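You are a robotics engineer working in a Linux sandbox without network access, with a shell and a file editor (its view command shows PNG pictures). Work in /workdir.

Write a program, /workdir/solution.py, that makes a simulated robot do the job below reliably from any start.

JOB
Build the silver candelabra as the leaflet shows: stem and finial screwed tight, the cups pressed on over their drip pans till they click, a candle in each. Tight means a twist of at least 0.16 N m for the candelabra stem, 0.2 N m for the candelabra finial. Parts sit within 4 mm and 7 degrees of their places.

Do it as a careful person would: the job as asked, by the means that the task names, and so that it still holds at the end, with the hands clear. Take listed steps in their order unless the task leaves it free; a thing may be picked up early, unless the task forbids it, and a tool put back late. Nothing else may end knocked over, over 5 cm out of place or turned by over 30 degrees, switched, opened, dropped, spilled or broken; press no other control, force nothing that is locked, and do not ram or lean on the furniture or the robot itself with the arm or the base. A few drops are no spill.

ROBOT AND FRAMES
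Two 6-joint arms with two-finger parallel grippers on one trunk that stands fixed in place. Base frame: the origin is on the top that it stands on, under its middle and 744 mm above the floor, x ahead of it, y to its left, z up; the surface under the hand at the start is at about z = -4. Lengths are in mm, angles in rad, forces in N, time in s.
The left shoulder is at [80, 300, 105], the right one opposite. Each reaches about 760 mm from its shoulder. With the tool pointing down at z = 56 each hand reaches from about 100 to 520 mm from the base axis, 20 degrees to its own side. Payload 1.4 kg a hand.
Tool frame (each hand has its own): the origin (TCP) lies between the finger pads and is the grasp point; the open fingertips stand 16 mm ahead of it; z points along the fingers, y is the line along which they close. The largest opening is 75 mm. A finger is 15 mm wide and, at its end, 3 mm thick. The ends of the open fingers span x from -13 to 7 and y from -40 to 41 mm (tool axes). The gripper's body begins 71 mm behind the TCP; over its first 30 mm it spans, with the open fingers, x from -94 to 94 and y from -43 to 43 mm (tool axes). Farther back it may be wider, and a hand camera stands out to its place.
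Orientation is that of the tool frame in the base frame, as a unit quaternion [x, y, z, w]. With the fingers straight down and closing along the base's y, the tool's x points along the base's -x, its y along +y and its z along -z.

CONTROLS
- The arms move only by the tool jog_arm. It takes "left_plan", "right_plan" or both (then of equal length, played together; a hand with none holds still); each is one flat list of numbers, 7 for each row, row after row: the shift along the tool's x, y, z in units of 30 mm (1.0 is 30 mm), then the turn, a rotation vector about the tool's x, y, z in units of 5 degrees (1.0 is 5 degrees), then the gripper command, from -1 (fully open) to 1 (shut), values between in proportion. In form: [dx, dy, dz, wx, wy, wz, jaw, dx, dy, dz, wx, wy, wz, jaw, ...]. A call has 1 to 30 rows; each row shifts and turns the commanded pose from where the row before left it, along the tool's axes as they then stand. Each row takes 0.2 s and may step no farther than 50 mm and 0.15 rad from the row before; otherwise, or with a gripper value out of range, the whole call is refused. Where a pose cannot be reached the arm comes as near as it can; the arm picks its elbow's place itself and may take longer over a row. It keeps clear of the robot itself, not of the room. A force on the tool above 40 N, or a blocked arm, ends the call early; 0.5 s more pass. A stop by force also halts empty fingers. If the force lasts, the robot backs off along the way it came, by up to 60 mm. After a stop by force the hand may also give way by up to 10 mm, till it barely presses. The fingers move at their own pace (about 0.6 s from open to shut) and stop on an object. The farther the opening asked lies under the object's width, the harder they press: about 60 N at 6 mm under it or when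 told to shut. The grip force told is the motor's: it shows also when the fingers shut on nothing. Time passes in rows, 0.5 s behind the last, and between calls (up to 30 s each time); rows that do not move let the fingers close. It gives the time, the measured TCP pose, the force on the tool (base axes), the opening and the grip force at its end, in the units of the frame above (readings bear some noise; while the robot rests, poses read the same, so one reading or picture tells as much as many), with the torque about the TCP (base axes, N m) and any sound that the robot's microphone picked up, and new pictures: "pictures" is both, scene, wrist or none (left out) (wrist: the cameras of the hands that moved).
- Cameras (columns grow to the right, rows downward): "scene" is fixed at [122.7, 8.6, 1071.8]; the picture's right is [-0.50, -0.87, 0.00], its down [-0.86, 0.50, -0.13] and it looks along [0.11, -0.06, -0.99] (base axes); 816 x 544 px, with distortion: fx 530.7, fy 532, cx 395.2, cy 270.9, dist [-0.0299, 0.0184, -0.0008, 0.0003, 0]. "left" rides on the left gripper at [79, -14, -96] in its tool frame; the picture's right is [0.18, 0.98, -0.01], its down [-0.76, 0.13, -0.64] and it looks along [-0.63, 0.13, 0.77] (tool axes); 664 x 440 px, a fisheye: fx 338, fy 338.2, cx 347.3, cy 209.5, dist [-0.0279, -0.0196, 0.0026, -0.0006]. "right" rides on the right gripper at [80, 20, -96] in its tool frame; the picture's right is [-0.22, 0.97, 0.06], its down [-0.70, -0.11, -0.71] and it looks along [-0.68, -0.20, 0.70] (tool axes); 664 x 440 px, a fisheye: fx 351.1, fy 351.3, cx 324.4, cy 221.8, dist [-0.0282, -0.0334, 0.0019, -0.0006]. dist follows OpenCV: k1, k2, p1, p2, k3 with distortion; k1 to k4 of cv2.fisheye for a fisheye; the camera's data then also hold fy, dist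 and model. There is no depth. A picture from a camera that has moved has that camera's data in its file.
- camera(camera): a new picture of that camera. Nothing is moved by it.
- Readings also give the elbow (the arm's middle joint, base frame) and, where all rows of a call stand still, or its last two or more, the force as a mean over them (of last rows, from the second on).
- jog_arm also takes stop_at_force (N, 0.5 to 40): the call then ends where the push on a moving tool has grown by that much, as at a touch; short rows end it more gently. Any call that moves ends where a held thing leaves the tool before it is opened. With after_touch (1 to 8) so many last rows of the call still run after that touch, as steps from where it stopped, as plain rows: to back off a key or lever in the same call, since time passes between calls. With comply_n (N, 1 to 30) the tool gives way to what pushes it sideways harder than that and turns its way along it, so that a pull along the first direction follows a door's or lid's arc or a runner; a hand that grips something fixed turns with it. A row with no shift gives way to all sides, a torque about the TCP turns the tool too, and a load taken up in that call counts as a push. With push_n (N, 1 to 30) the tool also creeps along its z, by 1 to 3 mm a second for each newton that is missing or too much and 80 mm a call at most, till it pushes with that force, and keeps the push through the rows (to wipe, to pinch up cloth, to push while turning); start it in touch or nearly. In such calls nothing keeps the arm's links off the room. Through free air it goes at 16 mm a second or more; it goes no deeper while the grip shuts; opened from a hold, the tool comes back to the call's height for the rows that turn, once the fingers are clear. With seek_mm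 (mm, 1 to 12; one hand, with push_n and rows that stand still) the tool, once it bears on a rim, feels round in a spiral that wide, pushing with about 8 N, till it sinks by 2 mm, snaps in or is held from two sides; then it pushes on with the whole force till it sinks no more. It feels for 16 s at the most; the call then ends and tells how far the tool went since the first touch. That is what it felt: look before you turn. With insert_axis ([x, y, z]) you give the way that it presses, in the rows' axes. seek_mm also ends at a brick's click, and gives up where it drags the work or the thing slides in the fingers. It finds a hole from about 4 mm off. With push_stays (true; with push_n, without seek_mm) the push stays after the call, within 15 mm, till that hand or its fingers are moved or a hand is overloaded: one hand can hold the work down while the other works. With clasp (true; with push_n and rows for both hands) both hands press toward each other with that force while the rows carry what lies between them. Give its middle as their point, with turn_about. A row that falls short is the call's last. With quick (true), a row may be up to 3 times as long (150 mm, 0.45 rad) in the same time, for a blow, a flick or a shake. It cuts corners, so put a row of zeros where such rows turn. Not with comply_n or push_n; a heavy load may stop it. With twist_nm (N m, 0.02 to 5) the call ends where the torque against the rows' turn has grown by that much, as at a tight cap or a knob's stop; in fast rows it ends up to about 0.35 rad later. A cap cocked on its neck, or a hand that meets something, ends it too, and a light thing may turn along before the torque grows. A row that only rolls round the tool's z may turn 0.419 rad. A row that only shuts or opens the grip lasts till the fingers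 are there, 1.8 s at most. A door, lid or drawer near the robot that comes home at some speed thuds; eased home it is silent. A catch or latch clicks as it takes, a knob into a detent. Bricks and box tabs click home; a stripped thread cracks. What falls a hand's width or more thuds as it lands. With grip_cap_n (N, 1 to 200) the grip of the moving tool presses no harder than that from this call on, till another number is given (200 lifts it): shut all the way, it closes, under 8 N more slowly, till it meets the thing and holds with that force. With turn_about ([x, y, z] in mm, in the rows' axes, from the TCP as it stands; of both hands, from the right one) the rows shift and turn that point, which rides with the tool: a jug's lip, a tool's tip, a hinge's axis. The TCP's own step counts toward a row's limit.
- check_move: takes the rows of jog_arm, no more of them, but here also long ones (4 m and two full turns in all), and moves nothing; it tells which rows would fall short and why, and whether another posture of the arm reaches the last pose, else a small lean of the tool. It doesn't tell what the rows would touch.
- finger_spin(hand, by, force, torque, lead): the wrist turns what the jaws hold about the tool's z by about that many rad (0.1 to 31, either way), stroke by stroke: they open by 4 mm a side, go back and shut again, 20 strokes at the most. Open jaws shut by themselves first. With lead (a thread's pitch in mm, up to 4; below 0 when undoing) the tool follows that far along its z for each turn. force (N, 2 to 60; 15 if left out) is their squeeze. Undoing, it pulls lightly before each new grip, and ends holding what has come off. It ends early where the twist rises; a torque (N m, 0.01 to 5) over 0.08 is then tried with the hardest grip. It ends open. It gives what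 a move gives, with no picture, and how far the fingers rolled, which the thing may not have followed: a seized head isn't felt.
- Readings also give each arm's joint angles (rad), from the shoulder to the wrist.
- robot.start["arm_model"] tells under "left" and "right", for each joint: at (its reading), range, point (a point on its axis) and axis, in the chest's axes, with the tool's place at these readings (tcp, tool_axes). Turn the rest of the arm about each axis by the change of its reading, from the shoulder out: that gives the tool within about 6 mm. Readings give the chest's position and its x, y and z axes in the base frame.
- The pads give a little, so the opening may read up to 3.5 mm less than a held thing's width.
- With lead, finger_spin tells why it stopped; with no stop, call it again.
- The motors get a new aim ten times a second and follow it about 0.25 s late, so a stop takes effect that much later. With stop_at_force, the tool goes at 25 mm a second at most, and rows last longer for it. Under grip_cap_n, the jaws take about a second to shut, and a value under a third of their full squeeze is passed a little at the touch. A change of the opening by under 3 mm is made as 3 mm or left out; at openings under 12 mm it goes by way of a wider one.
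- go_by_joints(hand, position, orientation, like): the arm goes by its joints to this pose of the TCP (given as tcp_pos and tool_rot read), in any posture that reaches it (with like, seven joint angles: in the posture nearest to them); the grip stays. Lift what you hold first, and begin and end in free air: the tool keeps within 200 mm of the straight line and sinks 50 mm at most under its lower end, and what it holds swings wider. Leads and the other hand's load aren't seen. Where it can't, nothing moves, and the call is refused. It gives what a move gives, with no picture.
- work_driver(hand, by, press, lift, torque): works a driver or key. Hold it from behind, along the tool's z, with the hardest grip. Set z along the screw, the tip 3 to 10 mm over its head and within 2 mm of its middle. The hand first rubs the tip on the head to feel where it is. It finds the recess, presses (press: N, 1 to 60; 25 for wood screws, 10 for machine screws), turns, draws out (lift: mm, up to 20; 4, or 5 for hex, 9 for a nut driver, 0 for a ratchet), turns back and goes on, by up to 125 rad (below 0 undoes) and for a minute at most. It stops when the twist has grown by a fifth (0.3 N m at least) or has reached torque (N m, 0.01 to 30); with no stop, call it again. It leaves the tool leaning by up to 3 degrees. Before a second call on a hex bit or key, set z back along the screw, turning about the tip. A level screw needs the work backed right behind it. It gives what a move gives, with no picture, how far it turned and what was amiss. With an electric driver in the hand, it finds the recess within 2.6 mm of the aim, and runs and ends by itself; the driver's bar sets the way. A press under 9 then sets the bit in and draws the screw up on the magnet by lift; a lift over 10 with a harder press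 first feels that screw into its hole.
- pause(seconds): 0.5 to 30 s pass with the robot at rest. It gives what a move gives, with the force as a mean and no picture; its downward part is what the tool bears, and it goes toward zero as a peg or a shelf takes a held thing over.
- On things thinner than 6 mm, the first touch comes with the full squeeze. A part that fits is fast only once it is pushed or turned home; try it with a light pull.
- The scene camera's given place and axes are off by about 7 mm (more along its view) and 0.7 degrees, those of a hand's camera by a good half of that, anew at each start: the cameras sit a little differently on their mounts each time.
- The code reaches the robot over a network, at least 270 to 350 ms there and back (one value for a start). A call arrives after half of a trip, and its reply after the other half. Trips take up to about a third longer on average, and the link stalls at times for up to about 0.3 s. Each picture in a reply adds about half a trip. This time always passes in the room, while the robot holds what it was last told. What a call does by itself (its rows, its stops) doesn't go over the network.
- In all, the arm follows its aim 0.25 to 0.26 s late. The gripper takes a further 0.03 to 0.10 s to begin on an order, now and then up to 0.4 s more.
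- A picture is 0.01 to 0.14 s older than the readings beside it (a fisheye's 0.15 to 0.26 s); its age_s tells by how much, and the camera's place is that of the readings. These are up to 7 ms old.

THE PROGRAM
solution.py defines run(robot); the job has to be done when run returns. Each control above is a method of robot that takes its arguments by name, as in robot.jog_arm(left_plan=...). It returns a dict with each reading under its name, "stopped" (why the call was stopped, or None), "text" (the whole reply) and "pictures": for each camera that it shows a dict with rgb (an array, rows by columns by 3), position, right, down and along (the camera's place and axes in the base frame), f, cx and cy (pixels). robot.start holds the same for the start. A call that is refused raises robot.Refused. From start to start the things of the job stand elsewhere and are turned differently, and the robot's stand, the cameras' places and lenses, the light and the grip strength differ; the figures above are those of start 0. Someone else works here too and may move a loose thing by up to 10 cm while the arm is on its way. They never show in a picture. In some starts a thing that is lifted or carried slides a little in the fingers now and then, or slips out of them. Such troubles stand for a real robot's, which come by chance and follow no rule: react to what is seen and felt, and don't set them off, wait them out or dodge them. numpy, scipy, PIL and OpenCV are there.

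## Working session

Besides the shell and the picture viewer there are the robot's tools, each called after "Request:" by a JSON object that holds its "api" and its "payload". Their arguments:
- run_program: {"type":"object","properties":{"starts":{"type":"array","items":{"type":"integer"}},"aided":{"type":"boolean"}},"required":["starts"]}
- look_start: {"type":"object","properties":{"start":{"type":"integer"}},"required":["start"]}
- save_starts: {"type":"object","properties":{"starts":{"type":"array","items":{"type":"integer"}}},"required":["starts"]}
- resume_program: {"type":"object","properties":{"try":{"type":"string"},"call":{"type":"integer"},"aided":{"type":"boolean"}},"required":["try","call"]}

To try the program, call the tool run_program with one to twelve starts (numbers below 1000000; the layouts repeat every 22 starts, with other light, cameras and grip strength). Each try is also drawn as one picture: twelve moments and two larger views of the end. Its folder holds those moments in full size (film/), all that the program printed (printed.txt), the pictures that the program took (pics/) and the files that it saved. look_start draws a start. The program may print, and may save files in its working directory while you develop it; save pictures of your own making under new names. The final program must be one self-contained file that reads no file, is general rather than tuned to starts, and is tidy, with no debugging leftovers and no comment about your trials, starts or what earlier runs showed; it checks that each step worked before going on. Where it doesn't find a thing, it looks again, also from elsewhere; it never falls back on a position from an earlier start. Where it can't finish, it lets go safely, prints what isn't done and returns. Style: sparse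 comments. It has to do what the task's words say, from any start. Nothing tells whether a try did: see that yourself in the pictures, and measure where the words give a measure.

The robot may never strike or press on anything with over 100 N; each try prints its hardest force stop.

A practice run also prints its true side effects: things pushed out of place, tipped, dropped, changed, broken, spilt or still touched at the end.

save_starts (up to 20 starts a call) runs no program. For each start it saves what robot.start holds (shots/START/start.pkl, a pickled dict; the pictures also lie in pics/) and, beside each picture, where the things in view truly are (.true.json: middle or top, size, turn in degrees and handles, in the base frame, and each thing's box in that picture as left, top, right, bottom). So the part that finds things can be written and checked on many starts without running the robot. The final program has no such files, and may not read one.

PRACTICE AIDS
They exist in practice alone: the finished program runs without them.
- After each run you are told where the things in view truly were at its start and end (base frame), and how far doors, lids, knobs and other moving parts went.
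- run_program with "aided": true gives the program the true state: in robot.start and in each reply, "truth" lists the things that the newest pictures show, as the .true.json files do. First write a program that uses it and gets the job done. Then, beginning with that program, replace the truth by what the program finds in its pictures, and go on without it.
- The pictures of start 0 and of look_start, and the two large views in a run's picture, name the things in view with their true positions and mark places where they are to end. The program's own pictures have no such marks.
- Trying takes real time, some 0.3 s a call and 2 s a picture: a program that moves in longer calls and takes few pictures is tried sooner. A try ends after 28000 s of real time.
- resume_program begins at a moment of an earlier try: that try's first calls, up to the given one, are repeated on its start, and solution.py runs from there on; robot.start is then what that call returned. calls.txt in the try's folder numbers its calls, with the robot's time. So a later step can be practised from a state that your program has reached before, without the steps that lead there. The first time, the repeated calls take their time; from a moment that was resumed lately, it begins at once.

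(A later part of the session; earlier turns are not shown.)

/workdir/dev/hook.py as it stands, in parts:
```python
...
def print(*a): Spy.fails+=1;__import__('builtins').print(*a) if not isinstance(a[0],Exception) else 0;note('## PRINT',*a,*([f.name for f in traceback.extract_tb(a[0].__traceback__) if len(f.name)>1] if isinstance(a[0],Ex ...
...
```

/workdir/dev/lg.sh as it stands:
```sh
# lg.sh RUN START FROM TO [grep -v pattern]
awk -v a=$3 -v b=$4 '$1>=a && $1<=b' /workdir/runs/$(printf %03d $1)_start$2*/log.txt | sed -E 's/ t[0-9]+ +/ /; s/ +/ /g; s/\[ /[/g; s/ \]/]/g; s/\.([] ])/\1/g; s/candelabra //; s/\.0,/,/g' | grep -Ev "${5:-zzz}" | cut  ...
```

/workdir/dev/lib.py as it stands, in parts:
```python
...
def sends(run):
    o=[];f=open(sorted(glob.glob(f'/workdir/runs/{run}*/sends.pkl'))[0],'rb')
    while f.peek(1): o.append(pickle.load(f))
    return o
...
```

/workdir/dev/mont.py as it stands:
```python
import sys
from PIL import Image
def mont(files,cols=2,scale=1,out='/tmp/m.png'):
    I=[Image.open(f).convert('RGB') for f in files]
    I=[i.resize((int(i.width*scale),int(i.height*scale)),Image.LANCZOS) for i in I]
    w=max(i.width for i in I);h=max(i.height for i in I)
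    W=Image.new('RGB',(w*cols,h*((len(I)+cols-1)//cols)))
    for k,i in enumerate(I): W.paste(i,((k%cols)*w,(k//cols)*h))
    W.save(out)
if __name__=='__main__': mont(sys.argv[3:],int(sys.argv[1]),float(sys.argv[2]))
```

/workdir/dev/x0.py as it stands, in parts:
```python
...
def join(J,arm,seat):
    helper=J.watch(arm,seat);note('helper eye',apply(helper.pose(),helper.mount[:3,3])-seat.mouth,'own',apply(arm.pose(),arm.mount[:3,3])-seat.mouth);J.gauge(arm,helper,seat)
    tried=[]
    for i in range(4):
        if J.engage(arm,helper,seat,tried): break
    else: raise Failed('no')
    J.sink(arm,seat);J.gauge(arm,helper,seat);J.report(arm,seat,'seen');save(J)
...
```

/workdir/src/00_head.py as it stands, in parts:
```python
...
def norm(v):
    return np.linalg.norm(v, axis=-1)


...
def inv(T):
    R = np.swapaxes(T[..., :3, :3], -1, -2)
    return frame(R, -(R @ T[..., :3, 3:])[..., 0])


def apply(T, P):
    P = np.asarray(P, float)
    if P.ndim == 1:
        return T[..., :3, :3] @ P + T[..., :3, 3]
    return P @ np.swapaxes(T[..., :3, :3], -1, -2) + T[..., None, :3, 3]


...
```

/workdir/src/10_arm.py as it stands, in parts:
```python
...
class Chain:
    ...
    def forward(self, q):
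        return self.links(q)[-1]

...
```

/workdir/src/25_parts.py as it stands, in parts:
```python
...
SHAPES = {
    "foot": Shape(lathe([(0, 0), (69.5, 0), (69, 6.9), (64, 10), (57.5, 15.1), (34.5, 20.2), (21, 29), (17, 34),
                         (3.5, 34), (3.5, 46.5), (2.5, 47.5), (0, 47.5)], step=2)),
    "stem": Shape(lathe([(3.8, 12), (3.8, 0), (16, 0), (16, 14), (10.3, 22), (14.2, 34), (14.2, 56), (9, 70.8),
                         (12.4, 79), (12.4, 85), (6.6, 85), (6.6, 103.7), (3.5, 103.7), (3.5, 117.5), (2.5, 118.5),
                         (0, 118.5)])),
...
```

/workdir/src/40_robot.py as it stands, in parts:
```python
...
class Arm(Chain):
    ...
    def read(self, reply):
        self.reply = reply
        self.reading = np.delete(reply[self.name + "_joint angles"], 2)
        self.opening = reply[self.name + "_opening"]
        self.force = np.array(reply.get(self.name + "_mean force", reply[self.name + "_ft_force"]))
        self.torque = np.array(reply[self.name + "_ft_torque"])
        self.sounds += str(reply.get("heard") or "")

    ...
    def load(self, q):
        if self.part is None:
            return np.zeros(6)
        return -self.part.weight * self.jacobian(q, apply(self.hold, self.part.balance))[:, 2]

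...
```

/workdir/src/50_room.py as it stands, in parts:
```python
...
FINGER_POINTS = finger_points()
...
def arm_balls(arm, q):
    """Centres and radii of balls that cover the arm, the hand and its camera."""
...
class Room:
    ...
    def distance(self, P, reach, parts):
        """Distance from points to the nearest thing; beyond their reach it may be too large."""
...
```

View /tmp/m.png

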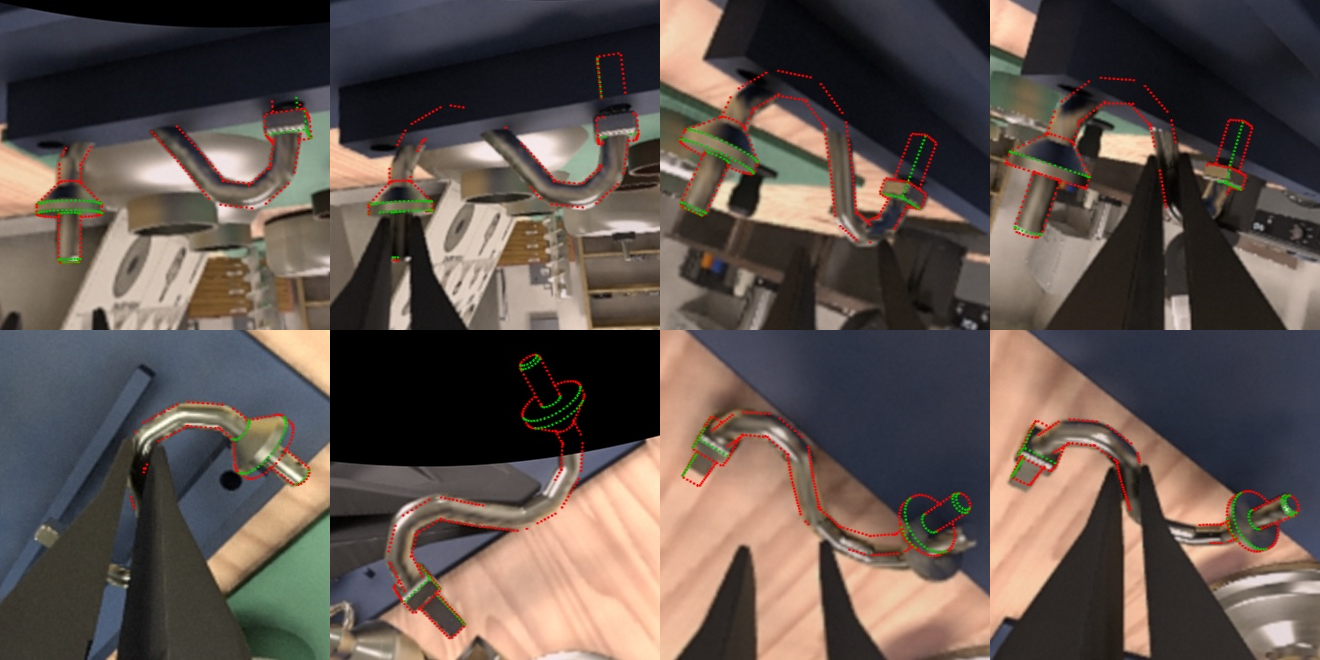

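```bash
cd /workdir && export OMP_NUM_THREADS=1; cat src/28_view.py src/30_fit.py; python3 - <<'E'
import pickle,cv2,numpy as np
ims=[cv2.imdecode(pickle.load(open('/workdir/runs/032_start%d/v%04d.pkl'%a,'rb'))['pic']['rgb'],1) for a in ((28,479),(28,517))]
cv2.imwrite('/tmp/m.png',cv2.resize(np.hstack(ims),None,fx=.75,fy=.75))
E
```

```text
# ---------------------------------------------------------------- pictures

class Block:
    """A convex solid that can stand in the way of a camera."""

    def __init__(self, corners):
        self.corners = np.array(corners, float)
        self.planes = ConvexHull(self.corners).equations

    def hides(self, P, eye, slack):
        a, b = (X @ self.planes[:, :3].T + self.planes[:, 3] - slack for X in (P, eye))
        t = a / (a - b + 1e-9)
        return np.where(a > b, t, 0).max(1, initial=0) < np.where(a < b, t, 1).min(1, initial=1)


class Balls:
    def __init__(self, centres, radii):
        self.centres, self.radii = centres, radii

    def hides(self, P, eye, slack):
        C, length = self.centres - eye, norm(P - eye)[:, None]
        ahead = (P - eye) / length @ C.T
        t = np.clip(ahead, 0, length)
        return ((C * C).sum(1) - 2 * t * ahead + t * t < (self.radii + slack) ** 2).any(1)


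FINGER_CORNERS = np.array([(x, y, z) for z, far, thick in ((16, -6, 3), (-50, -80, 28), (-66, -80, 28))
                           for x in (far, 7.5) for y in (0, thick)])
FINGERS = {side: Block(FINGER_CORNERS * [1, side, 1]) for side in (-1, 1)}
PALM = Block(list(itertools.product((-94, 12), (-62, 62), (-60, -110))))


def hand_bodies(tool, opening):
    return [(FINGERS[s], tool @ frame(p=(0, s * opening / 2, 0))) for s in (-1, 1)] + [(PALM, tool)]


def concealed(P, eye, bodies, slack=1.0):
    return np.any([np.zeros(len(P), bool)] + [s.hides(apply(inv(T), P), apply(inv(T), eye), slack) for s, T in bodies], 0)


class View:
    """A picture of a hand's camera."""

    def __init__(self, picture):
        self.rgb = np.asarray(picture["rgb"])
        self.f = np.array([picture["f"], picture.get("fy", picture["f"])])
        self.middle = np.array([picture["cx"], picture["cy"]])
        self.k = np.array(picture["dist"], float)
        u, _, v = np.linalg.svd(np.array([picture["right"], picture["down"], picture["along"]]).T)
        self.pose = frame(u @ v, picture["position"])
        self.clutter, self.edges, self.mask = [], None, None
        circle, bright = np.zeros(self.rgb.shape[:2], np.uint8), cv2.blur(self.rgb.max(-1), (5, 5)) > 12
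        cv2.fillConvexPoly(circle, cv2.convexHull(cv2.findNonZero(bright.astype(np.uint8))), 1)
        self.valid = cv2.erode(circle, np.ones((9, 9)), borderValue=0)

    @property
    def eye(self):
        return self.pose[:3, 3]

    def local(self, P):
        return (P - self.eye) @ self.pose[:3, :3]

    def pixels(self, X):
        r = np.hypot(X[..., 0], X[..., 1]) + 1e-9
        t = np.minimum(np.arctan2(r, X[..., 2]), 1.35)
        gain = t * np.polyval([*self.k[::-1], 1], t * t) / r
        return X[..., :2] * gain[..., None] * self.f + self.middle

    def project(self, P):
        return self.pixels(self.local(P))

    def usable(self):
        """The mask of what the picture shows of the room, without the robot."""
        if self.mask is None:
            rows, cols = self.rgb.shape[:2]
            off = (np.stack(np.meshgrid(np.arange(1.5, cols, 4), np.arange(1.5, rows, 4)), -1) - self.middle) / self.f
            t = np.linspace(0, 1.35, 60)
            t = np.interp(norm(off), t * np.polyval([*self.k[::-1], 1], t * t), t)[..., None]
            rays = np.dstack([unit(off) * np.sin(t), np.cos(t)]).reshape(-1, 3)
            clear = ~concealed(apply(self.pose, 900 * rays), self.eye, self.clutter, 3).reshape(off.shape[:2])
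            self.mask = cv2.resize(clear.astype(np.uint8), (cols, rows), interpolation=cv2.INTER_NEAREST) & self.valid
        return self.mask

    def around(self, point, radius):
        """The part of the picture that shows a ball, with the robot masked out."""
        uv = self.project(point + radius * np.array(list(itertools.product((-0.8, 0.8), repeat=3))))
        size = np.array(self.rgb.shape[1::-1])
        low, high = np.clip(uv.min(0), 0, size - 9).astype(int), np.clip(uv.max(0), 9, size).astype(int)
        cut, crop = np.s_[low[1]:high[1], low[0]:high[0]], copy.copy(self)
        crop.rgb, crop.valid, crop.middle = self.rgb[cut], self.usable()[cut], self.middle - low
        crop.clutter, crop.edges, crop.mask = [], None, crop.valid
        return crop

    def tensor(self):
        """Gradient tensor of brightness and colour: energy, two oriented parts, validity."""
        if self.edges is None:
            L = np.log(self.rgb.astype(np.float32) + 25)
            colour = np.dstack([5 * (L[..., 0] - L[..., 1]), 2.5 * (L[..., 2] - L[..., 1])])
            C = np.dstack([blur(L.mean(-1), 0.6), blur(colour, 1.0)]) / (0.04 * 32)
            gx, gy = cv2.Scharr(C, cv2.CV_32F, 1, 0), cv2.Scharr(C, cv2.CV_32F, 0, 1)
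            xx, yy, xy = (gx * gx).sum(-1), (gy * gy).sum(-1), (gx * gy).sum(-1)
            self.edges = np.dstack([xx + yy, xx - yy, 2 * xy, np.ones_like(xx)]) * self.valid[..., None]
        return self.edges


def blur(image, sigma):
    return cv2.GaussianBlur(image, (0, 0), sigma)


def sample(image, uv):
    return cv2.remap(image, uv.astype(np.float32), None, cv2.INTER_LINEAR)


# ---------------------------------------------------------------- fitting shapes to pictures

def edge_profiles(view, P, T, reach):
    """How much of an edge there is at each step across the projected model edges."""
    uv = view.project(P)
    tangent = view.project(P + 0.5 * T) - uv
    length = norm(tangent) * norm(P - view.eye) / (0.5 * view.f[0])
    n = unit(tangent)[:, ::-1] * [1, -1]
    t = np.arange(-reach, reach + 0.01, 0.5)
    at = (uv[:, None] + n[:, None] * t[:, None]).astype(np.float32)
    S = cv2.remap(view.tensor(), at[..., 0], at[..., 1], cv2.INTER_LINEAR)
    aligned = S[..., 1] * (n[:, :1] ** 2 - n[:, 1:] ** 2) + S[..., 2] * 2 * n[:, :1] * n[:, 1:]
    g = cv2.GaussianBlur(np.sqrt(np.maximum(S[..., 0] + aligned, 0) / 2), (5, 1), 1.0)
    before, after = np.roll(g, 1, 1), np.roll(g, -1, 1)
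    peak = (g > before) & (g >= after)
    peak[:, :2] = peak[:, -2:] = False
    i, j = np.nonzero(peak)
    top, a, b = g[i, j], before[i, j], after[i, j]
    place = 2 * (j + (a - b) / (2 * (a + b - 2 * top)))
    strength = np.clip(aligned[i, j] / (S[i, j, 0] + 1e-9), 0, 1) ** 3 * top ** 1.5 / (top ** 1.5 + 1)
    peaks = np.zeros((len(P), 2 * len(t) - 1), np.float32)
    peaks[i, np.round(place).astype(int)] = strength
    return peaks, n, length, S[:, len(t) // 2, 3] > 0.5


def spread(peaks, sigma):
    """Each peak widened to a bell of that many pixels."""
    out = peaks.copy()
    for k in range(1, min(int(10 * sigma) + 1, peaks.shape[1])):
        bell = peaks * np.float32(np.exp(-0.5 * (k / 4 / sigma) ** 2))
        np.maximum(out[:, k:], bell[:, :-k], out=out[:, k:])
        np.maximum(out[:, :-k], bell[:, k:], out=out[:, :-k])
    return out


def visible_edges(view, bodies, others=(), thin=1):
    """Edges of the (shape, pose) bodies that the view can see."""
    found = []
    for k, (shape, pose) in enumerate(bodies):
        P, T, w = shape.edges(apply(inv(pose), view.eye), thin)
        P, T = apply(pose, P), T @ pose[:3, :3].T
        for m, (other, where) in enumerate([*bodies, *others]):
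            if m != k:
                back = inv(where)
                free = ~other.hides(apply(back, P), apply(back, view.eye), -0.35 if m < len(bodies) else 1.0)
                P, T, w = P[free], T[free], w[free]
        found.append((P, T, w))
    return [np.concatenate(a) for a in zip(*found)]


def displaced(pose, d, centre):
    return shifted(turned(pose, rotation(d[3:]), centre), d[:3])


def freedom(shift, turn, axes=np.eye(3)):
    """Likely errors of a pose: mm along and degrees about the axes."""
    sigma = np.r_[np.broadcast_to(shift, 3), np.broadcast_to(turn, 3) * DEG]
    return (np.kron(np.eye(2), axes) * sigma)[:, sigma > 0]


def fit(views, group, pose, free, others=(), centre=None, stages=(2.0, 1.2, 0.8, 0.7), thin=1):
    """Fits a rigid group of (shape, offset) to the views. Returns the pose and a score of 0 to 1."""
    if isinstance(group, Shape):
        group = [(group, np.eye(4))]
    if centre is None:
        centre = np.mean([apply(offset, shape.centre) for shape, offset in group], axis=0)
    rng, size = np.random.default_rng(0), free.shape[1]
    x, score = np.zeros(size), 0.0
    for stage, sigma in enumerate(stages):
        now = displaced(pose, free @ x, apply(pose, centre))
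        reach, spacing = (24, 10, 6)[min(stage, 2)] if size else 4, thin * (2 if sigma > 1 else 1)
        tables, rates, weights = [], [], []
        for view in views:
            bodies = [(shape, now @ offset) for shape, offset in group]
            P, T, w = visible_edges(view, bodies, [*others, *view.clutter], spacing)
            if not len(P):
                continue
            peaks, n, length, seen = edge_profiles(view, P, T, reach)
            grad = np.stack([((view.project(P + e / 2) - view.project(P - e / 2)) * n).sum(1) for e in np.eye(3)], 1)
            tables.append(peaks[seen])
            rates.append((np.c_[grad, np.cross(P - apply(now, centre), grad)] @ free)[seen])
            weights.append((w * np.minimum(length, 1))[seen])
        if sum(map(len, weights)) < 8:
            return pose, 0.0
        table, J, w = spread(np.vstack(tables), sigma), np.vstack(rates), np.concatenate(weights)
        w, J = np.float32(w / max(w.sum(), 60 / spacing)), np.float32(4 * J.T)
        starts = np.arange(len(w), dtype=np.int32) * table.shape[1]

        def support(steps):
            at = np.clip(steps.astype(np.float32) @ J + (4 * reach + 0.5), 0, 8 * reach).astype(np.int32)
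            return table.ravel()[at + starts] @ w

        # An annealed swarm, whose steps move the edges by about the same amount in all directions.
        swarm = np.zeros((1, size))
        stiffness = (J * w) @ J.T / 16
        for pixels in np.geomspace(reach / 4, sigma / 10, 9) if size else ():
            shake = np.linalg.cholesky(np.linalg.inv(stiffness / pixels ** 2 + np.eye(size) * reach / 4 / pixels))
            trial = swarm[rng.integers(len(swarm), size=500)] + rng.standard_normal((500, size)) @ shake.T
            trial = np.vstack([swarm, trial])
            swarm = trial[np.argsort(0.003 * ((trial + x) ** 2).sum(1) - support(trial))[:25]]
        x, score = x + swarm[0], float(support(swarm[:1])[0])
    return displaced(pose, free @ x, apply(pose, centre)), score


def evidence(views, group, pose, others=()):
    return fit(views, group, pose, np.zeros((6, 0)), others, stages=(0.8,))[1]
```

View /tmp/m.png

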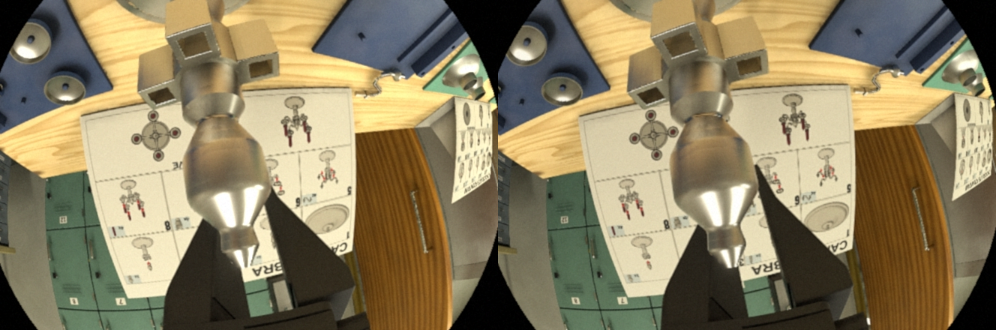

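```bash
cd /workdir && sh dev/lg.sh 32 26 457 830 'anchor|inspect|peek|start|check_seat' | grep -E 'carry|picked|hold|PRINT|!!|seated|seen|upright| T |search' | sed -E 's/build install carry//; s/; the comm.*//' | cut -c1-110 | head -60
```

```text
457 T arm [379, -48, 143.0] yaw 32.0 tilt 2 d [-3.3 -1.5 -1.8]
457 # seated arm [-0.9 -0.1 0.2] 1.5 False
457 # carry arm [382 -46 144] r 784 2.0 6.9 seat [341 -96 135] lean 58
467 hold r arm 0.38 [-0.2 -0.6 1.3] [-1.6 -1.1 -0.5]
467 picked 7.0
467 T arm [378, -48, 174.0] yaw 33.0 tilt 2 d [-3 -3 -0.9]
473 hold rl arm 0.35 [-0.2 -0.2 0.1] [0 -0.5 0.1]
473 T arm [364, -139, 181.0] yaw -59.0 tilt 1 d [-3.7 -2.1 -2.9]
478 hold rl arm 0.35 [0 0.1 -0.3] [-0.1 0.1 -0.1]
478 T arm [358, -131, 164.0] yaw -58.0 tilt 7 d [-3.4 -1.7 -2.1]
484 upright [2.8 -15.8 -3] tilt [-4.1 -0.9 0.3] F [-1.3 -2.3 -1.8]
490 hold rl arm 0.33 [0.6 0.9 1.4] [-0.3 7.3 -0]
490 T arm [358, -131, 165.0] yaw -55.0 tilt 11 d [-3.9 -2.1 -1.5]
497 !! {'stopped': 'stopped in row 6 (right hand): the held thing left the tool
497 ## PRINT the arm is gone  insert engage go follow send send check_hold
521 search |
527 search |
533 search |
632 search |
638 search |
647 search |
655 search |
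661 search |
668 search |
674 search |
682 search |
688 search |
694 search |
700 search |
706 search |
714 search |
714 # carry arm [455 213 13] l 150 0.2 0.2 table [182 -85 3] lean 78
723 hold l arm 0.40 [-1.3 0.3 0.9] [-0.4 -1 1.8]
723 picked 7.4
723 T arm [446, 202, 53.0] yaw 38.0 tilt 83 d [-3.3 -2.7 -2.3]
727 hold l arm 0.32 [0.5 0.2 -1] [0.4 1.5 0.2]
733 # carry arm [140 -83 6] r 189 0.1 0.1 seat [319 -61 135] lean 71
744 hold r arm 0.38 [-1.6 0.3 0.4] [0.6 0.8 1.4]
744 picked 7.7
744 T arm [134, -74, 48.0] yaw -169.0 tilt 82 d [-4.8 -1.2 -2.7]
750 hold rl arm 0.32 [1 -0.1 -0.3] [0.4 0.3 0.4]
750 T arm [287, -25, 187.0] yaw 125.0 tilt 1 d [-3.8 -3.7 -1.3]
755 hold rl arm 0.29 [0.6 -0.2 -0.7] [-0.6 -0.4 -0]
755 T arm [292, -29, 161.0] yaw 125.0 tilt 7 d [-3.4 -2.3 -1.3]
759 upright [1.2 -3 20.2] tilt [-0.6 0.1 -0.1] F [0 2.1 3.1]
763 hold rl arm 0.29 [0.2 0.2 -0.8] [-0.5 0.5 0.1]
763 T arm [292, -32, 169.0] yaw 125.0 tilt 7 d [-2.8 -2.3 -2.3]
771 upright [-0.9 2.3 20] tilt [-0.8 0 -0.6] F [-2.2 -3.2 0.6]
776 hold rl arm 0.30 [-0.3 -0.4 0.1] [2 -0.2 0.5]
776 T arm [294, -29, 161.0] yaw 123.0 tilt 9 d [-3.2 -2.3 -1.1]
782 upright [0.9 -4.5 20.8] tilt [-1 -0.3 -0] F [0.7 1.1 2.5]
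788 hold rl arm 0.30 [-0.5 -0.4 1] [0.1 0.8 0.7]
788 T arm [292, -31, 167.0] yaw 124.0 tilt 6 d [-2.7 -2.3 -1.9]
797 upright [0.1 3 20] tilt [-0.6 0.4 -0.3] F [-3.6 -2.9 2.3]
803 hold rl arm 0.30 [-0.5 0.3 -0.1] [1.6 0.2 0.2]
803 T arm [294, -30, 164.0] yaw 123.0 tilt 8 d [-3.7 -2 -2.6]
813 upright [1.8 -4.6 20.6] tilt [-0.6 -0.4 0.2] F [1.3 0.7 2.7]
817 hold rl arm 0.33 [0.8 0.4 -0.2] [0.5 0.2 -0.6]
817 T arm [292, -31, 167.0] yaw 124.0 tilt 8 d [-3.3 -2.7 -1.8]
822 upright [-1.2 2.3 19.1] tilt [-0.5 0.2 -0.4] F [-3.6 -3.8 1.9]
```

```bash
cd /workdir && export OMP_NUM_THREADS=1
(sh dev/lg.sh 32 22 760 848 ; sh dev/lg.sh 32 33 554 646) | grep -E 'carry|seen|upright| T ' | sed -E 's/ F .*//' | cut -c1-80 | head -44; grep -E ' T .*hub' runs/032_start{22,26,33}/log.txt | sed -E 's/ +/ /g' | awk -F: '{a[$1]=$0} END{for(k in a) print a[k]}' | cut -c1-130; python3 dev/mont.py 4 1.0 runs/032_start26/f077[56]_anchor_host[23].jpg runs/032_start26/f077[56]_hold* $(ls runs/032_start33/f05[6-9]*_anchor_host[1-5].jpg | head -4 | tail -2) $(ls runs/032_start33/f05[6-9]*_hold* | head -5 | tail -2) | tail -1
```

```text
760 T arm [366, -1, 146.0] yaw 148.0 tilt 2 d [-0.7 -0.3 -2.9]
760 # carry arm [360 118 12] l 119 1.9 2.6 seat [408 -49 139] lean 60
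770 T arm [362, 125, 53.0] yaw -33.0 tilt 85 d [-2.2 -1 -1.9]
777 T arm [379, -91, 182.0] yaw -122.0 tilt 2 d [-0.6 -1 -3]
780 T arm [388, -86, 170.0] yaw -121.0 tilt 6 d [-0.9 -0.8 -2.9]
784 upright [0.6 -0.7 11.2] tilt [0.1 0.6 -0.5]
791 T arm [389, -87, 164.0] yaw -117.0 tilt 3 d [-1.8 -1.6 -2.1]
791 seen [0.2 0.4 16.5] tilt [-1.8 -0.6 3.1]
797 T arm [387, -88, 172.0] yaw -123.0 tilt 6 d [-1.8 -0.8 -2.4]
802 upright [1.5 2.6 20.4] tilt [1.4 -0.5 -0.6]
806 T arm [388, -85, 168.0] yaw -119.0 tilt 8 d [-1.7 -1.4 -3.3]
811 upright [2.2 3.4 22.1] tilt [1.5 -0.7 -0]
816 T arm [388, -85, 165.0] yaw -118.0 tilt 8 d [-1.7 -1.9 -2.5]
822 upright [2.1 3.8 24.3] tilt [2.5 -0.5 -0.3]
826 T arm [386, -87, 166.0] yaw -119.0 tilt 8 d [-1.8 -1.7 -3]
830 upright [-3 -3.5 15.2] tilt [-0.8 3.1 0.1]
835 T arm [387, -86, 170.0] yaw -121.0 tilt 3 d [-2.3 -1.1 -2.1]
835 seen [0.4 3.3 22.5] tilt [0.5 -0.6 1.4]
839 T arm [384, -84, 165.0] yaw -123.0 tilt 10 d [-3.1 -1.5 -2.9]
847 upright [3.7 6.4 26.8] tilt [2.8 -0.5 -0.7]
848 ## PRINT the arm does not go in build install carry insert
554 # carry arm [185 -36 8] r 197 1.0 2.6 seat [353 -91 139] lean 60
562 T arm [175, -19, 46.0] yaw -115.0 tilt 103 d [2.6 0.4 -5.3]
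568 T arm [322, -55, 191.0] yaw 131.0 tilt 2 d [1.8 3.7 -2]
573 T arm [333, -56, 170.0] yaw 130.0 tilt 6 d [2.3 4 -2.3]
579 upright [2.9 -4.8 23.8] tilt [-2.3 0.6 0.4]
583 T arm [331, -56, 169.0] yaw 128.0 tilt 9 d [2 3.4 -1.9]
589 upright [-0 -5.4 22.2] tilt [-1.9 0.5 0.2]
595 T arm [332, -54, 169.0] yaw 127.0 tilt 10 d [1.9 4.3 -1.6]
601 upright [1.2 -5.2 27] tilt [-3.1 0.6 0.7]
605 T arm [331, -53, 167.0] yaw 127.0 tilt 11 d [2 5 -2.1]
614 upright [0.4 -5.3 25] tilt [-2.1 0.5 0.1]
620 T arm [327, -54, 170.0] yaw 129.0 tilt 6 d [-0.9 5.7 -1.4]
633 upright [7.5 0.4 28.2] tilt [-1.8 0.7 1.3]
637 T arm [323, -57, 171.0] yaw 133.0 tilt 6 d [-2.5 6.6 -1.8]
645 upright [-2 -3.7 32.1] tilt [-3.9 1.9 -0]
646 ## PRINT the arm does not go in build install carry insert
runs/032_start22/log.txt:229 t574 T candelabra hub [417.0, -33.0, 126.0] yaw 149.0 tilt 0 d [-2.8 -2.9 -2.4]
runs/032_start26/log.txt:244 t598 T candelabra hub [328.0, -80.0, 123.0] yaw -58.0 tilt 0 d [-2.6 -1.2 -1.9]
runs/032_start33/log.txt:228 t560 T candelabra hub [368.0, -105.0, 126.0] yaw 42.0 tilt 0 d [ 0.9 -0.4 -2.1]
```

View /tmp/m.png

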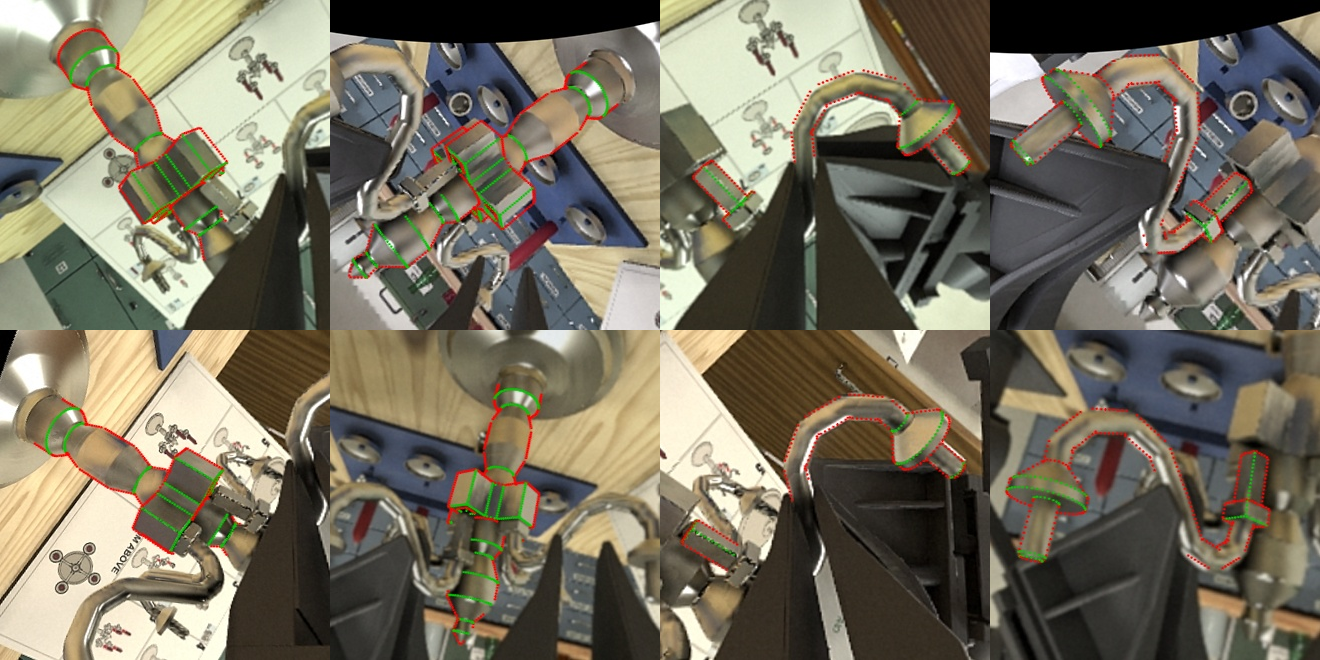

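```bash
cd /workdir && export OMP_NUM_THREADS=1; sh dev/lg.sh 32 33 573 601 'anchor|hold| T ' | cut -c1-100; cat > dev/sd.py <<'E'
import pickle,numpy as np,sys,glob
np.set_printoptions(precision=1,suppress=True,linewidth=200)
f=open(glob.glob('/workdir/runs/%03d_start%s*/sends.pkl'%(int(sys.argv[1]),sys.argv[2]))[0],'rb');a,b=map(int,sys.argv[3:5])
try:
    while 1:
        d=pickle.load(f)
        if a<=d['n']<=b and d['by']!='g': print(' '.join(' '.join(map(str,(d['n'],d['h'][0],d['by'],'q',(d['read']*57.3).round().astype(int),'lag',(d['aim']-d['read'])*57.3,'F',d['F'],(d['M']*100).round().astype(int)))).split()))
except EOFError: pass
E
python3 dev/sd.py 32 33 596 601;python3 dev/sd.py 32 33 643 645; python3 dev/sd.py 32 22 844 847; python3 dev/sd.py 32 26 778 782;  sh dev/lg.sh 32 26 776 797 'anchor|hold| T ' | cut -c1-100
```

```text
575 start [0.5 2.7 21.8] tilt [6.6 -0.4 0.2] F [1.2 -0.3 -1.2]
577 landed [0.6 -0.3 16.4] tilt [6.4 0.4 0.6] F [0.3 1.6 1.4]
578 slid [1.4 -0.1 15.1] tilt [7.2 -0.3 0.2] F [-5.9 -6 1.3]
579 upright [2.9 -4.8 23.8] tilt [-2.3 0.6 0.4] F [2.2 3.1 3.2]
586 start [0.6 2.3 22.5] tilt [7.5 -0.1 0.3] F [-1.2 -0 -1.1]
587 landed [-1.7 1.9 19.6] tilt [6.9 -0.1 -0.5] F [-1.6 -0.3 2.5]
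588 slid [0.2 -1 15.2] tilt [7.3 0.1 0.1] F [-2.7 -2.4 -1.2]
589 upright [-0 -5.4 22.2] tilt [-1.9 0.5 0.2] F [2.3 2.9 4.5]
597 start [-1.3 1.7 21.9] tilt [5.1 5.8 -1.1] F [-0.3 -1.1 0.6]
598 landed [-1.7 0.3 20.2] tilt [4.4 4.9 0] F [0.4 1.3 2.6]
599 slid [-0.8 -0.1 17.5] tilt [4.9 4.7 -0.2] F [-4 -3.3 -0.1]
600 slid [-1 -0.9 16.1] tilt [5.3 4.9 -1] F [-4 -4 0.6]
601 upright [1.2 -5.2 27] tilt [-3.1 0.6 0.7] F [-0.9 2.2 6.5]
596 r engage q [ 29 -24 151 -23 72 24] lag [-0.5 -0.5 0.9 -2.6 -1. -0.5] F [1.1 1.4 0.7] [-1 12 -1]
597 r engage q [ 29 -24 151 -23 72 24] lag [ 0.2 0.3 0.1 -1.6 -0.4 0.1] F [-0.3 -1.1 0.6] [-3 1 1]
598 r go q [ 28 -23 151 -25 69 25] lag [-0.5 0.5 1.3 -0.4 -0.8 1. ] F [0.4 1.3 2.6] [-21 6 2]
599 r go q [ 28 -23 151 -25 70 25] lag [ 0.6 0.8 -1.1 0.2 0.9 1. ] F [-4. -3.3 -0.1] [-12 2 0]
600 r go q [ 29 -22 151 -25 72 25] lag [ 0.4 0.9 -1.2 1.2 0. 0.6] F [-4. -4. 0.6] [-15 1 -2]
601 r go q [ 26 -20 157 -42 66 31] lag [-0.7 1.2 1.7 2.7 -0.3 0.9] F [-0.9 2.2 6.5] [-51 18 -9]
643 r go q [ 18 -14 154 -44 45 29] lag [-0.8 0.7 1.3 2.2 1.1 -0.3] F [0. 3.7 4.1] [-16 0 5]
644 r go q [ 18 -14 153 -42 45 30] lag [ 0.2 1.1 -1. 0.7 1.4 0.8] F [-4.1 -2.9 0.4] [-13 -8 -5]
645 r go q [ 17 -8 159 -67 44 36] lag [-0.6 1.6 2.5 4.4 -0.8 0.8] F [1.8 2.5 9.4] [-91 24 5]
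844 l engage q [ 46 3 127 -29 92 33] lag [ 0.1 -0.3 -0.4 0.6 -0. 0.6] F [ 0. 0.4 -0.8] [ 0 -4 0]
845 l go q [ 47 4 129 -32 92 32] lag [0.5 1.1 0.7 0.6 0.7 0. ] F [ 0.8 -0.6 3.4] [16 8 -7]
846 l go q [ 47 5 127 -30 93 32] lag [ 0.7 1. -1. 2.4 0.5 0.8] F [-0.6 1.9 -0.3] [ 6 1 -14]
847 l go q [ 46 6 133 -46 90 36] lag [-0.4 1.4 2.3 2.6 -0. 1. ] F [ 0.9 -1.9 5.1] [41 15 -1]
778 r engage q [ 54 -29 141 1 112 39] lag [ 0.1 -0.2 -0.4 -1.6 0.2 -0.7] F [-0.1 -0.3 -0.8] [-3 4 0]
779 r go q [ 53 -30 143 -1 109 38] lag [-0.4 0.4 1.2 -0.2 -1. -0.4] F [-0.5 0.6 3. ] [-5 -1 -2]
780 r go q [ 53 -30 144 -2 109 39] lag [-0.4 0.6 1.2 -0. -0.8 0.9] F [-0.4 -0.5 2.6] [-11 -4 -4]
781 r go q [ 53 -29 143 -2 110 39] lag [ 0.4 0.9 -0.9 0.5 0.1 0.7] F [-1.4 -2.1 -0.8] [-17 1 2]
782 r go q [ 51 -32 149 -11 106 41] lag [-0.3 -0.1 1.2 0.9 -0.8 0.8] F [0.7 1.1 2.5] [-12 -7 -3]
778 start [-1.6 1.3 22.7] tilt [5.5 5.1 -1.8] F [-0.1 -0.3 -0.8]
780 landed [-0.4 -1.3 20.5] tilt [3.8 4.7 0] F [-0.4 -0.5 2.6]
781 slid [0.8 -3.6 20.9] tilt [3.9 4.7 -0.5] F [-1.4 -2.1 -0.8]
782 upright [0.9 -4.5 20.8] tilt [-1 -0.3 -0] F [0.7 1.1 2.5]
790 start [-0.2 -3.1 22.7] tilt [-5.9 0.1 0.2] F [-0.1 0 -0.8]
793 landed [0.6 -5.6 22.8] tilt [-8.8 -0.4 -0] F [-1 -1.1 3.5]
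794 slid [0.8 -0.3 21.3] tilt [-8.4 -0.2 -0.3] F [1.7 1.4 3.8]
795 slid [-0.6 1.1 21.2] tilt [-8.5 -0.3 -0.4] F [1.9 1.9 3]
796 slid [0.5 3.7 19.7] tilt [-8.2 -0.4 -0] F [3.5 2.6 1.7]
797 upright [0.1 3 20] tilt [-0.6 0.4 -0.3] F [-3.6 -2.9 2.3]
```

```bash
cd /workdir && export OMP_NUM_THREADS=1; cat dev/wl.py | cut -c1-260; grep -n "^def \|^class " dev/lib.py | cut -c1-120; cat dev/mock.py | cut -c1-240
```

```text
def world(H,s):
    W=pickle.load(open(f'/workdir/dev/cal/W{s}.pkl','rb'));R=H.room
    R.parts=[Part(k,p) for k,p in W['parts']];R.fixtures=[Part(k,p,Shape(slab(2*b[0],-b[1],b[1],0,6)) if k=='mat' else None) for k,p,b in W['fix']]
    R.set_map(W['table'],W['heights']);H.ground=Ground.__new__(Ground);H.ground.top=W['top'];H.ground.table=W['table'];H.ground.trays=[f for f in R.fixtures if 'tray' in f.kind]
    return H
def why(R,A,p,pose,lift,n=5):
    G=GRASPS[p.kind];C=hold_costs(R,A,p,pose,lift,roughly=True)+(G.cost*~G.proper)[:,None]
    for f in np.argsort(C.ravel())[:n]:
        k,j=np.unravel_index(f,C.shape);T=pose@G.poses[k,j];o=[]
        if C[k,j]>99: break
        for U in (T,T@BACK,shifted(T,lift*UP)):
            q=A.inverse(U)[None];fx,gap=R.fixtures,R.gap;R.fixtures=[];R.gap=gap*0+999;c={'self':R.clearance(A,q,G.opening[k],[])[0]}
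            for x in R.parts+fx: c[x.kind]=min(c.get(x.kind,9),R.clearance(A,q,G.opening[k],[x])[0]+1e-3)
            R.gap=gap;c['map']=R.clearance(A,q,G.opening[k],[])[0]+1e-3;R.fixtures=fx;w=min(c,key=c.get);o.append('%s %.1f'%(w,c[w]))
        print(A.name[0],k,'%.1f tilt%.0f roll%.0f'%(C[k,j],180-tilt(T)/DEG,np.arcsin(T[2,1])/DEG),o)
5:def paste(rows,out='/tmp/m.png'):
8:def sends(run):
12:def loadview(path):
19:def V(run,n): return loadview(glob.glob('/workdir/runs/%03d*/v%04d.pkl'%(run,n))[0])
20:def survey(s):
29:def calibrated(s):
38:def CP(run,start,n): return restore(None,glob.glob('/workdir/runs/%03d_start%d*/s%04d.pkl'%(run,start,n))[0])
# kinematic mock: python3 dev/mock.py [-v] S...
exec(open('/workdir/dev/lib.py').read());exec(open('/workdir/dev/wl.py').read())
VERB='-v' in sys.argv
class M:
    class Refused(Exception): pass
    def __init__(s):
        s.start=pickle.load(open('/workdir/shots/0/start.pkl','rb'));s.r=dict(s.start,stopped=None);s.c={h:Chain(h) for h in SIDE};s.w=0;s.strokes=0
        for h in SIDE: s.start[h+'_joint angles']=s.r[h+'_joint angles']=np.insert(PARKED,2,0)
    def jog_arm(s,**k):
        for h,c in s.c.items():
            T=c.forward(np.delete(s.r[h+'_joint angles'],2))
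            for r in np.reshape(k.get(h+'_plan',[]),(-1,7)):
                assert norm(r[:3])<=5/3 and norm(r[3:6])<=1.718,r
                T=T@frame(rotation(r[3:6]*5*DEG),r[:3]*30);s.r[h+'_opening']=37.5*(1-r[6]) or s.w;s.r['time']+=.2
            s.r[h+'_joint angles']=np.insert(c.inverse(T),2,0)
        s.r['time']+=.85;s.r['left_ft_torque']=s.r['right_ft_torque']=[0,0,.5]
        return dict(s.r,heard='snap'*int(s.w==0))
    def go_by_joints(s,**k): s.r['time']+=1;return dict(s.r)
FRICTION*=0;SLACK*=0;FLEX*=0;STIFFNESS*=1e6
def fit(v,g,p,*a,**k): return p,.5
Eyes.look=lambda s,a:type('V',(),dict(arm=a,pose=a.pose()@a.mount,eye=(a.pose()@a.mount)[:3,3]))()
Ground.register=lambda s,v:v;Chart.merit=lambda *a:2;Eyes.explore=lambda s:None;Fitter.report=lambda *a:None
O=[]
def wrapm(cls,name,before):
    f=getattr(cls,name)
    def g(*a,**k): before(*a,**k);return f(*a,**k)
    setattr(cls,name,g)
def carry(s,part,picks,place,costs):
    if sum(o[:2]==part.kind[:2] for o in O)>11: raise Stuck('loop')
    t=picks+costs[...,None];a,k,j=np.unravel_index(t.argmin(),t.shape);G=GRASPS[part.kind];rb.w=G.width[k];seat=isinstance(place,Seat)
    if VERB: print(part.kind,part.centre,'lr'[a],k,'pick %.1f place %.1f'%(picks[a,k,j],costs[a,k]),'seat' if seat else 'table',(place.pose if seat else place)[:3,3],'lean %.0f'%(180-tilt(G.poses[k,0])/DEG),'cpu %.0f'%(time.time()-t0),flush
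    O.append(part.kind[:2]+'lr'[a].upper()+'^'*part.placed+('' if seat else '_')+('[%.0f,%.0f]'%(picks[a,k,j],costs[a,k]) if max(picks[a,k,j],costs[a,k])>3.5 else ''))
wrapm(Builder,'carry',carry);wrapm(Builder,'press',lambda s,p:setattr(rb,'w',0));wrapm(Builder,'screw',lambda s,p:setattr(rb,'w',GRASPS[p.kind].width[0]))
def rec(s,t):
    O.append('!(%s)'%t)
    if VERB: import traceback;print(*[f.name for f in traceback.extract_tb(t.__traceback__)])
    if sum(o[0]=='!' for o in O)>3: raise Stuck('mock')
wrapm(Builder,'recover',rec)
_e=Fitter.engage
def engage(s,a,h,seat,t): _e(s,a,h,seat,t);a.follow(a.line(seat.pose@inv(a.hold)));return True
Fitter.engage=engage;Fitter.sink=lambda *a:0
_w=Fitter.watch
def watch(*a):
    h=_w(*a)
    if not h: O.append('nohelper')
    return h
Fitter.watch=watch
_g=Fitter.grip_for_turning
def gft(*a): r=_g(*a);O.append('%s%.0f'%(r[0].name[0],np.ptp(r[2])/DEG));return r
Fitter.grip_for_turning=gft
_p=Fitter.poke_for
def pf(*a): r=_p(*a);O.append('p%s%.0f'%(r[0].name[0],180-tilt(r[1])/DEG));return r
Fitter.poke_for=pf
if __name__=='__main__':
  for s in [int(a) for a in sys.argv[1:] if a!='-v']:
    rb=M();B=world(Builder(rb),s);O.clear();t0=time.time()
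    for p in B.room.parts:
        p.merit=2
        if p.kind=='cup' and tilt(p.pose)>1.85: p.pose=shifted(resting('cup')[0][3],[130,-60,B.room.table])
    try:
        with contextlib.redirect_stdout(sys.stdout if VERB else None): B.build()
    except Stuck as e: O.append('STUCK %s'%e)
    print(s,'cpu%.0f t%.0f'%(time.time()-t0,rb.r['time']),*O,flush=True)
```

```bash
cd /workdir && export OMP_NUM_THREADS=1; cat > dev/cl.py <<'E'
# cl.py RUN START n... : model gaps (mm) of hand regions / held part to built parts
exec(open('/workdir/dev/lib.py').read())
run,st=map(int,sys.argv[1:3]);D=glob.glob('/workdir/runs/%03d_start%d*'%(run,st))[0];f=open(D+'/sends.pkl','rb');S={}
try:
    while 1: d=pickle.load(f);S[d['n']]=d
except EOFError: pass
for n in map(int,sys.argv[3:]):
    d=S[n];vs=sorted(int(x[-8:-4]) for x in glob.glob(D+'/v*.pkl'))
    v=next(w for w in (pickle.load(open(D+'/v%04d.pkl'%k,'rb')) for k in vs[::-1] if k<=n) if w['arm']==d['h'])
    A=Chain(d['h']);A.root=v['tool']@inv(A.forward(v['q']));T=A.forward(d['q']);b,r=arm_balls(A,d['q']);F=FINGER_POINTS+[0,d['o']/2,0]
    G={'fore':(b[16:22],r[16:22]),'wrist':(b[22:25],r[22:25]),'barrel':(b[25:29],r[25:29]),'cam':(b[29:30],r[29:30]),'brk':(b[30:35],r[30:35]),'plate':(b[35:],r[35:]),'fing':(apply(T,np.vstack([F,F*[1,-1,1]])),0)}
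    if v['held']: G['held']=(apply(T@v['hold'],SHAPES[v['held']].sparse),0)
    o=sorted(((SHAPES[k].distance(apply(inv(p),P))-rad).min(),g,k) for g,(P,rad) in G.items() for k,p,pl in v['parts'] if pl or norm(p[:3,3]-(T@v['hold'])[:3,3])>25)
    print(n,*['%s-%s %.1f'%(g,k,x) for x,g,k in o[:4]],'self %.1f'%(norm(b[22:,None]-b[:14])-r[22:,None]-r[:14]).min(),'cam',b[29].round())
E
python3 dev/cl.py 32 33 578 579 589 601 614 633 645; python3 dev/cl.py 32 22 784 802 811 822 847; python3 dev/cl.py 32 26 780 781 782 793 794 795 796 797; sed -n 5,45p dev/lib.py | cut -c1-330 | grep -A6 'def loadview'
```

```text
578 held-hub -1.1 held-arm -0.8 fing-arm 0.6 plate-arm 1.1 self 172.2 cam [ 197. -108.  138.]
579 plate-arm -0.5 held-hub 2.8 held-finial 6.8 fing-finial 13.3 self 146.2 cam [ 201. -104.  124.]
589 plate-arm -0.1 held-hub 3.7 held-finial 6.1 fing-finial 10.5 self 145.5 cam [ 204. -106.  124.]
601 plate-arm -0.4 barrel-arm 5.9 held-finial 6.0 held-hub 6.4 self 130.6 cam [ 208. -109.  114.]
614 barrel-arm -4.4 plate-arm 3.3 held-finial 3.5 held-hub 5.8 self 114.4 cam [ 216. -113.  105.]
633 barrel-arm -6.5 plate-arm 1.6 held-hub 7.3 brk-arm 12.4 self 108.8 cam [ 211. -125.  101.]
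645 barrel-arm -1.8 held-finial 1.8 brk-arm 2.8 plate-arm 3.4 self 110.2 cam [ 224. -137.  102.]
784 plate-arm -4.0 held-arm -2.2 held-hub 0.2 fing-arm 2.5 self 209.4 cam [246. -52. 134.]
802 plate-arm -3.3 held-hub 0.1 held-finial 4.4 held-stem 11.2 self 201.3 cam [251. -51. 132.]
811 plate-arm -1.9 held-hub 2.9 held-finial 4.9 fing-finial 14.5 self 198.1 cam [252. -51. 132.]
822 plate-arm -3.2 held-hub 4.5 held-finial 5.4 barrel-arm 15.0 self 193.7 cam [253. -48. 126.]
847 plate-arm -1.1 held-finial 6.8 held-hub 7.5 barrel-arm 9.5 self 183.2 cam [258. -42. 120.]
780 held-hub 2.0 held-finial 6.0 held-stem 12.0 fing-finial 15.2 self 170.7 cam [160. -56. 146.]
781 held-hub 2.4 held-finial 7.2 held-stem 13.4 fing-finial 15.9 self 173.1 cam [161. -52. 146.]
782 held-hub 2.8 held-finial 6.0 fing-finial 12.9 held-stem 13.2 self 157.3 cam [161. -54. 144.]
793 held-hub 0.7 held-finial 3.2 held-stem 10.0 fing-finial 13.1 self 131.7 cam [165. -53. 122.]
794 held-hub -0.8 held-finial 3.2 held-stem 9.4 fing-finial 16.6 self 130.3 cam [161. -55. 121.]
795 held-hub -0.9 held-finial 2.1 held-stem 8.4 fing-finial 16.6 self 128.5 cam [160. -57. 121.]
796 held-hub -1.8 held-finial 4.0 held-stem 9.2 fing-finial 19.0 self 126.6 cam [157. -59. 120.]
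797 held-hub -1.7 held-finial 3.5 held-stem 8.9 fing-finial 14.7 self 151.0 cam [158. -58. 136.]
def loadview(path):
    d=pickle.load(open(path,'rb'));p=dict(d['pic']);p['rgb']=cv2.imdecode(p['rgb'],1)[...,::-1];v=View(p);v.d=d
    if d.get('tool') is not None:
        v.pose=d['tool']@d['mount'];v.clutter=hand_bodies(d['tool'],d['opening'])
        if 'q2' in d:
            o=Chain([h for h in SIDE if h!=d['arm']][0]);v.clutter+=hand_bodies(o.forward(d['q2']),d['o2'])+[(Balls(*arm_balls(o,d['q2'])),np.eye(4))]
    return v
```

```bash
cd /workdir && export OMP_NUM_THREADS=1
cat > dev/st.py <<'E'
# tries per insertion
import sys,glob,collections
for d in sorted(glob.glob('/workdir/runs/%s*'%sys.argv[1])):
    o=[];n=0
    for l in open(d+'/log.txt'):
        w=l.split()
        if '# carry' in l: k=w[4];n=0;at=w[0]
        elif w[2:3]==['start']: n+=1
        elif n and ('# seated' in l or 'PRINT' in l): o.append(k[:2]+('%d@%s'%(n,at) if n>1 else '')+'!'*('PRINT' in l));n=0
    print(d.split('start')[1],*o)
E
python3 dev/st.py 032; sh dev/lg.sh 32 36 684 697 'anchor|hold' | cut -c1-100;  sh dev/lg.sh 32 22 609 622 'anchor' | cut -c1-100; python3 dev/cl.py 32 37 446 447 448;  python3 dev/cl.py 32 36 694 695 696
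```

```text
22 st hu fi ar ar ar2@711 ar6@760! ar pa pa pa pa cu cu
25 st hu fi ar ar2@476 ar ar pa pa pa pa6@764!
26 st hu fi3@264 ar ar2@457! ar6@733! ar ar ar
28 st hu fi2@287 ar
30 st hu fi ar ar ar ar ar ar pa pa pa pa2@745! pa!
33 st hu fi ar2@377 ar ar ar ar6@554! ar2@670 pa pa pa pa4@842!
36 st hu fi3@269 ar ar ar ar ar ar! ar pa pa pa2@839 pa cu
37 st hu fi ar! ar2@476 ar ar
684 T arm [320, 26, 183.0] yaw -136.0 tilt 1 d [0.3 7.7 -1.7]
688 T arm [324, 36, 167.0] yaw -135.0 tilt 7 d [0.4 7.5 -1.6]
689 start [-0.5 2 23.3] tilt [7 0.4 0.2] F [-0.8 -0.2 -0.7]
690 landed [0.1 1.6 19.6] tilt [7 0 0.2] F [-0.5 -0.6 3.2]
691 slid [0.3 -0.1 18.2] tilt [6.7 -0.5 0] F [2.7 -0.3 1.9]
692 slid [0.4 -1.6 17.5] tilt [7.1 -0.3 -0.1] F [2.7 0.5 2]
693 upright [0.3 -4.7 15.9] tilt [-0.7 0.4 0.6] F [-0.2 1.4 2]
694 sink 0 [0.1 -6.5 9.5] tilt [-0.5 0.6 0.4] F [1.5 -0.4 4.9]
695 sink 0 [-0.7 -7.5 8.2] tilt [-0.6 1.2 0.5] F [-0.3 -1.5 5.8]
696 sink 0 [-0.9 -8.2 7.4] tilt [-0.8 0.8 0.4] F [-0.4 -1.6 5.4]
697 !! {'stopped': 'stopped in row 3 (right hand): the held thing left the tool; the commanded pose 
697 # recover
609 T arm [470, -65, 146.0] yaw -32.0 tilt 2 d [-1 -4.2 -3.2]
609 check_seat lr arm 0.26 [-0.6 -0.1 0.6] [1 1.6 -0.5]
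609 # seated arm [-0.4 -0.4 0.6] 1.9 False
609 # carry arm [309 127 12] l 385 0.6 1.0 seat [430 -12 139] lean 78
615 pick l arm 0.37 [0.8 -2.4 -3.3] [-1.6 -1.6 2.6]
621 hold l arm 0.32 [3.2 0.3 -2.3] [-0.4 -0.9 1.6]
621 picked 7.5
621 T arm [305, 112, 49.0] yaw 5.0 tilt 98 d [-2.1 -1.1 -4.7]
621 insert
622 !! {'stopped': 'stopped in row 11 (left hand): the held thing left the tool; the commanded pose 
622 ## PRINT the arm is gone build install carry insert reach move follow send send check_hold
622 # recover
446 held-finial 0.8 held-hub 0.9 held-stem 6.8 fing-hub 13.4 self 221.6 cam [423. -15. 131.]
447 held-arm -2.8 held-hub -0.8 held-finial 5.4 held-stem 9.5 self 223.7 cam [426. -11. 130.]
448 held-hub -1.5 held-arm 1.5 held-stem 3.8 held-finial 4.2 self 220.8 cam [424.  -7. 121.]
694 held-arm -1.5 held-hub 0.2 fing-arm 3.2 held-finial 4.2 self 147.1 cam [ 264. -101.  218.]
695 held-arm -0.9 held-hub -0.9 fing-arm 3.5 held-finial 3.8 self 148.6 cam [ 264. -101.  215.]
696 held-hub -1.4 held-arm -1.0 fing-arm 3.5 held-finial 3.8 self 148.7 cam [ 264. -100.  215.]
```

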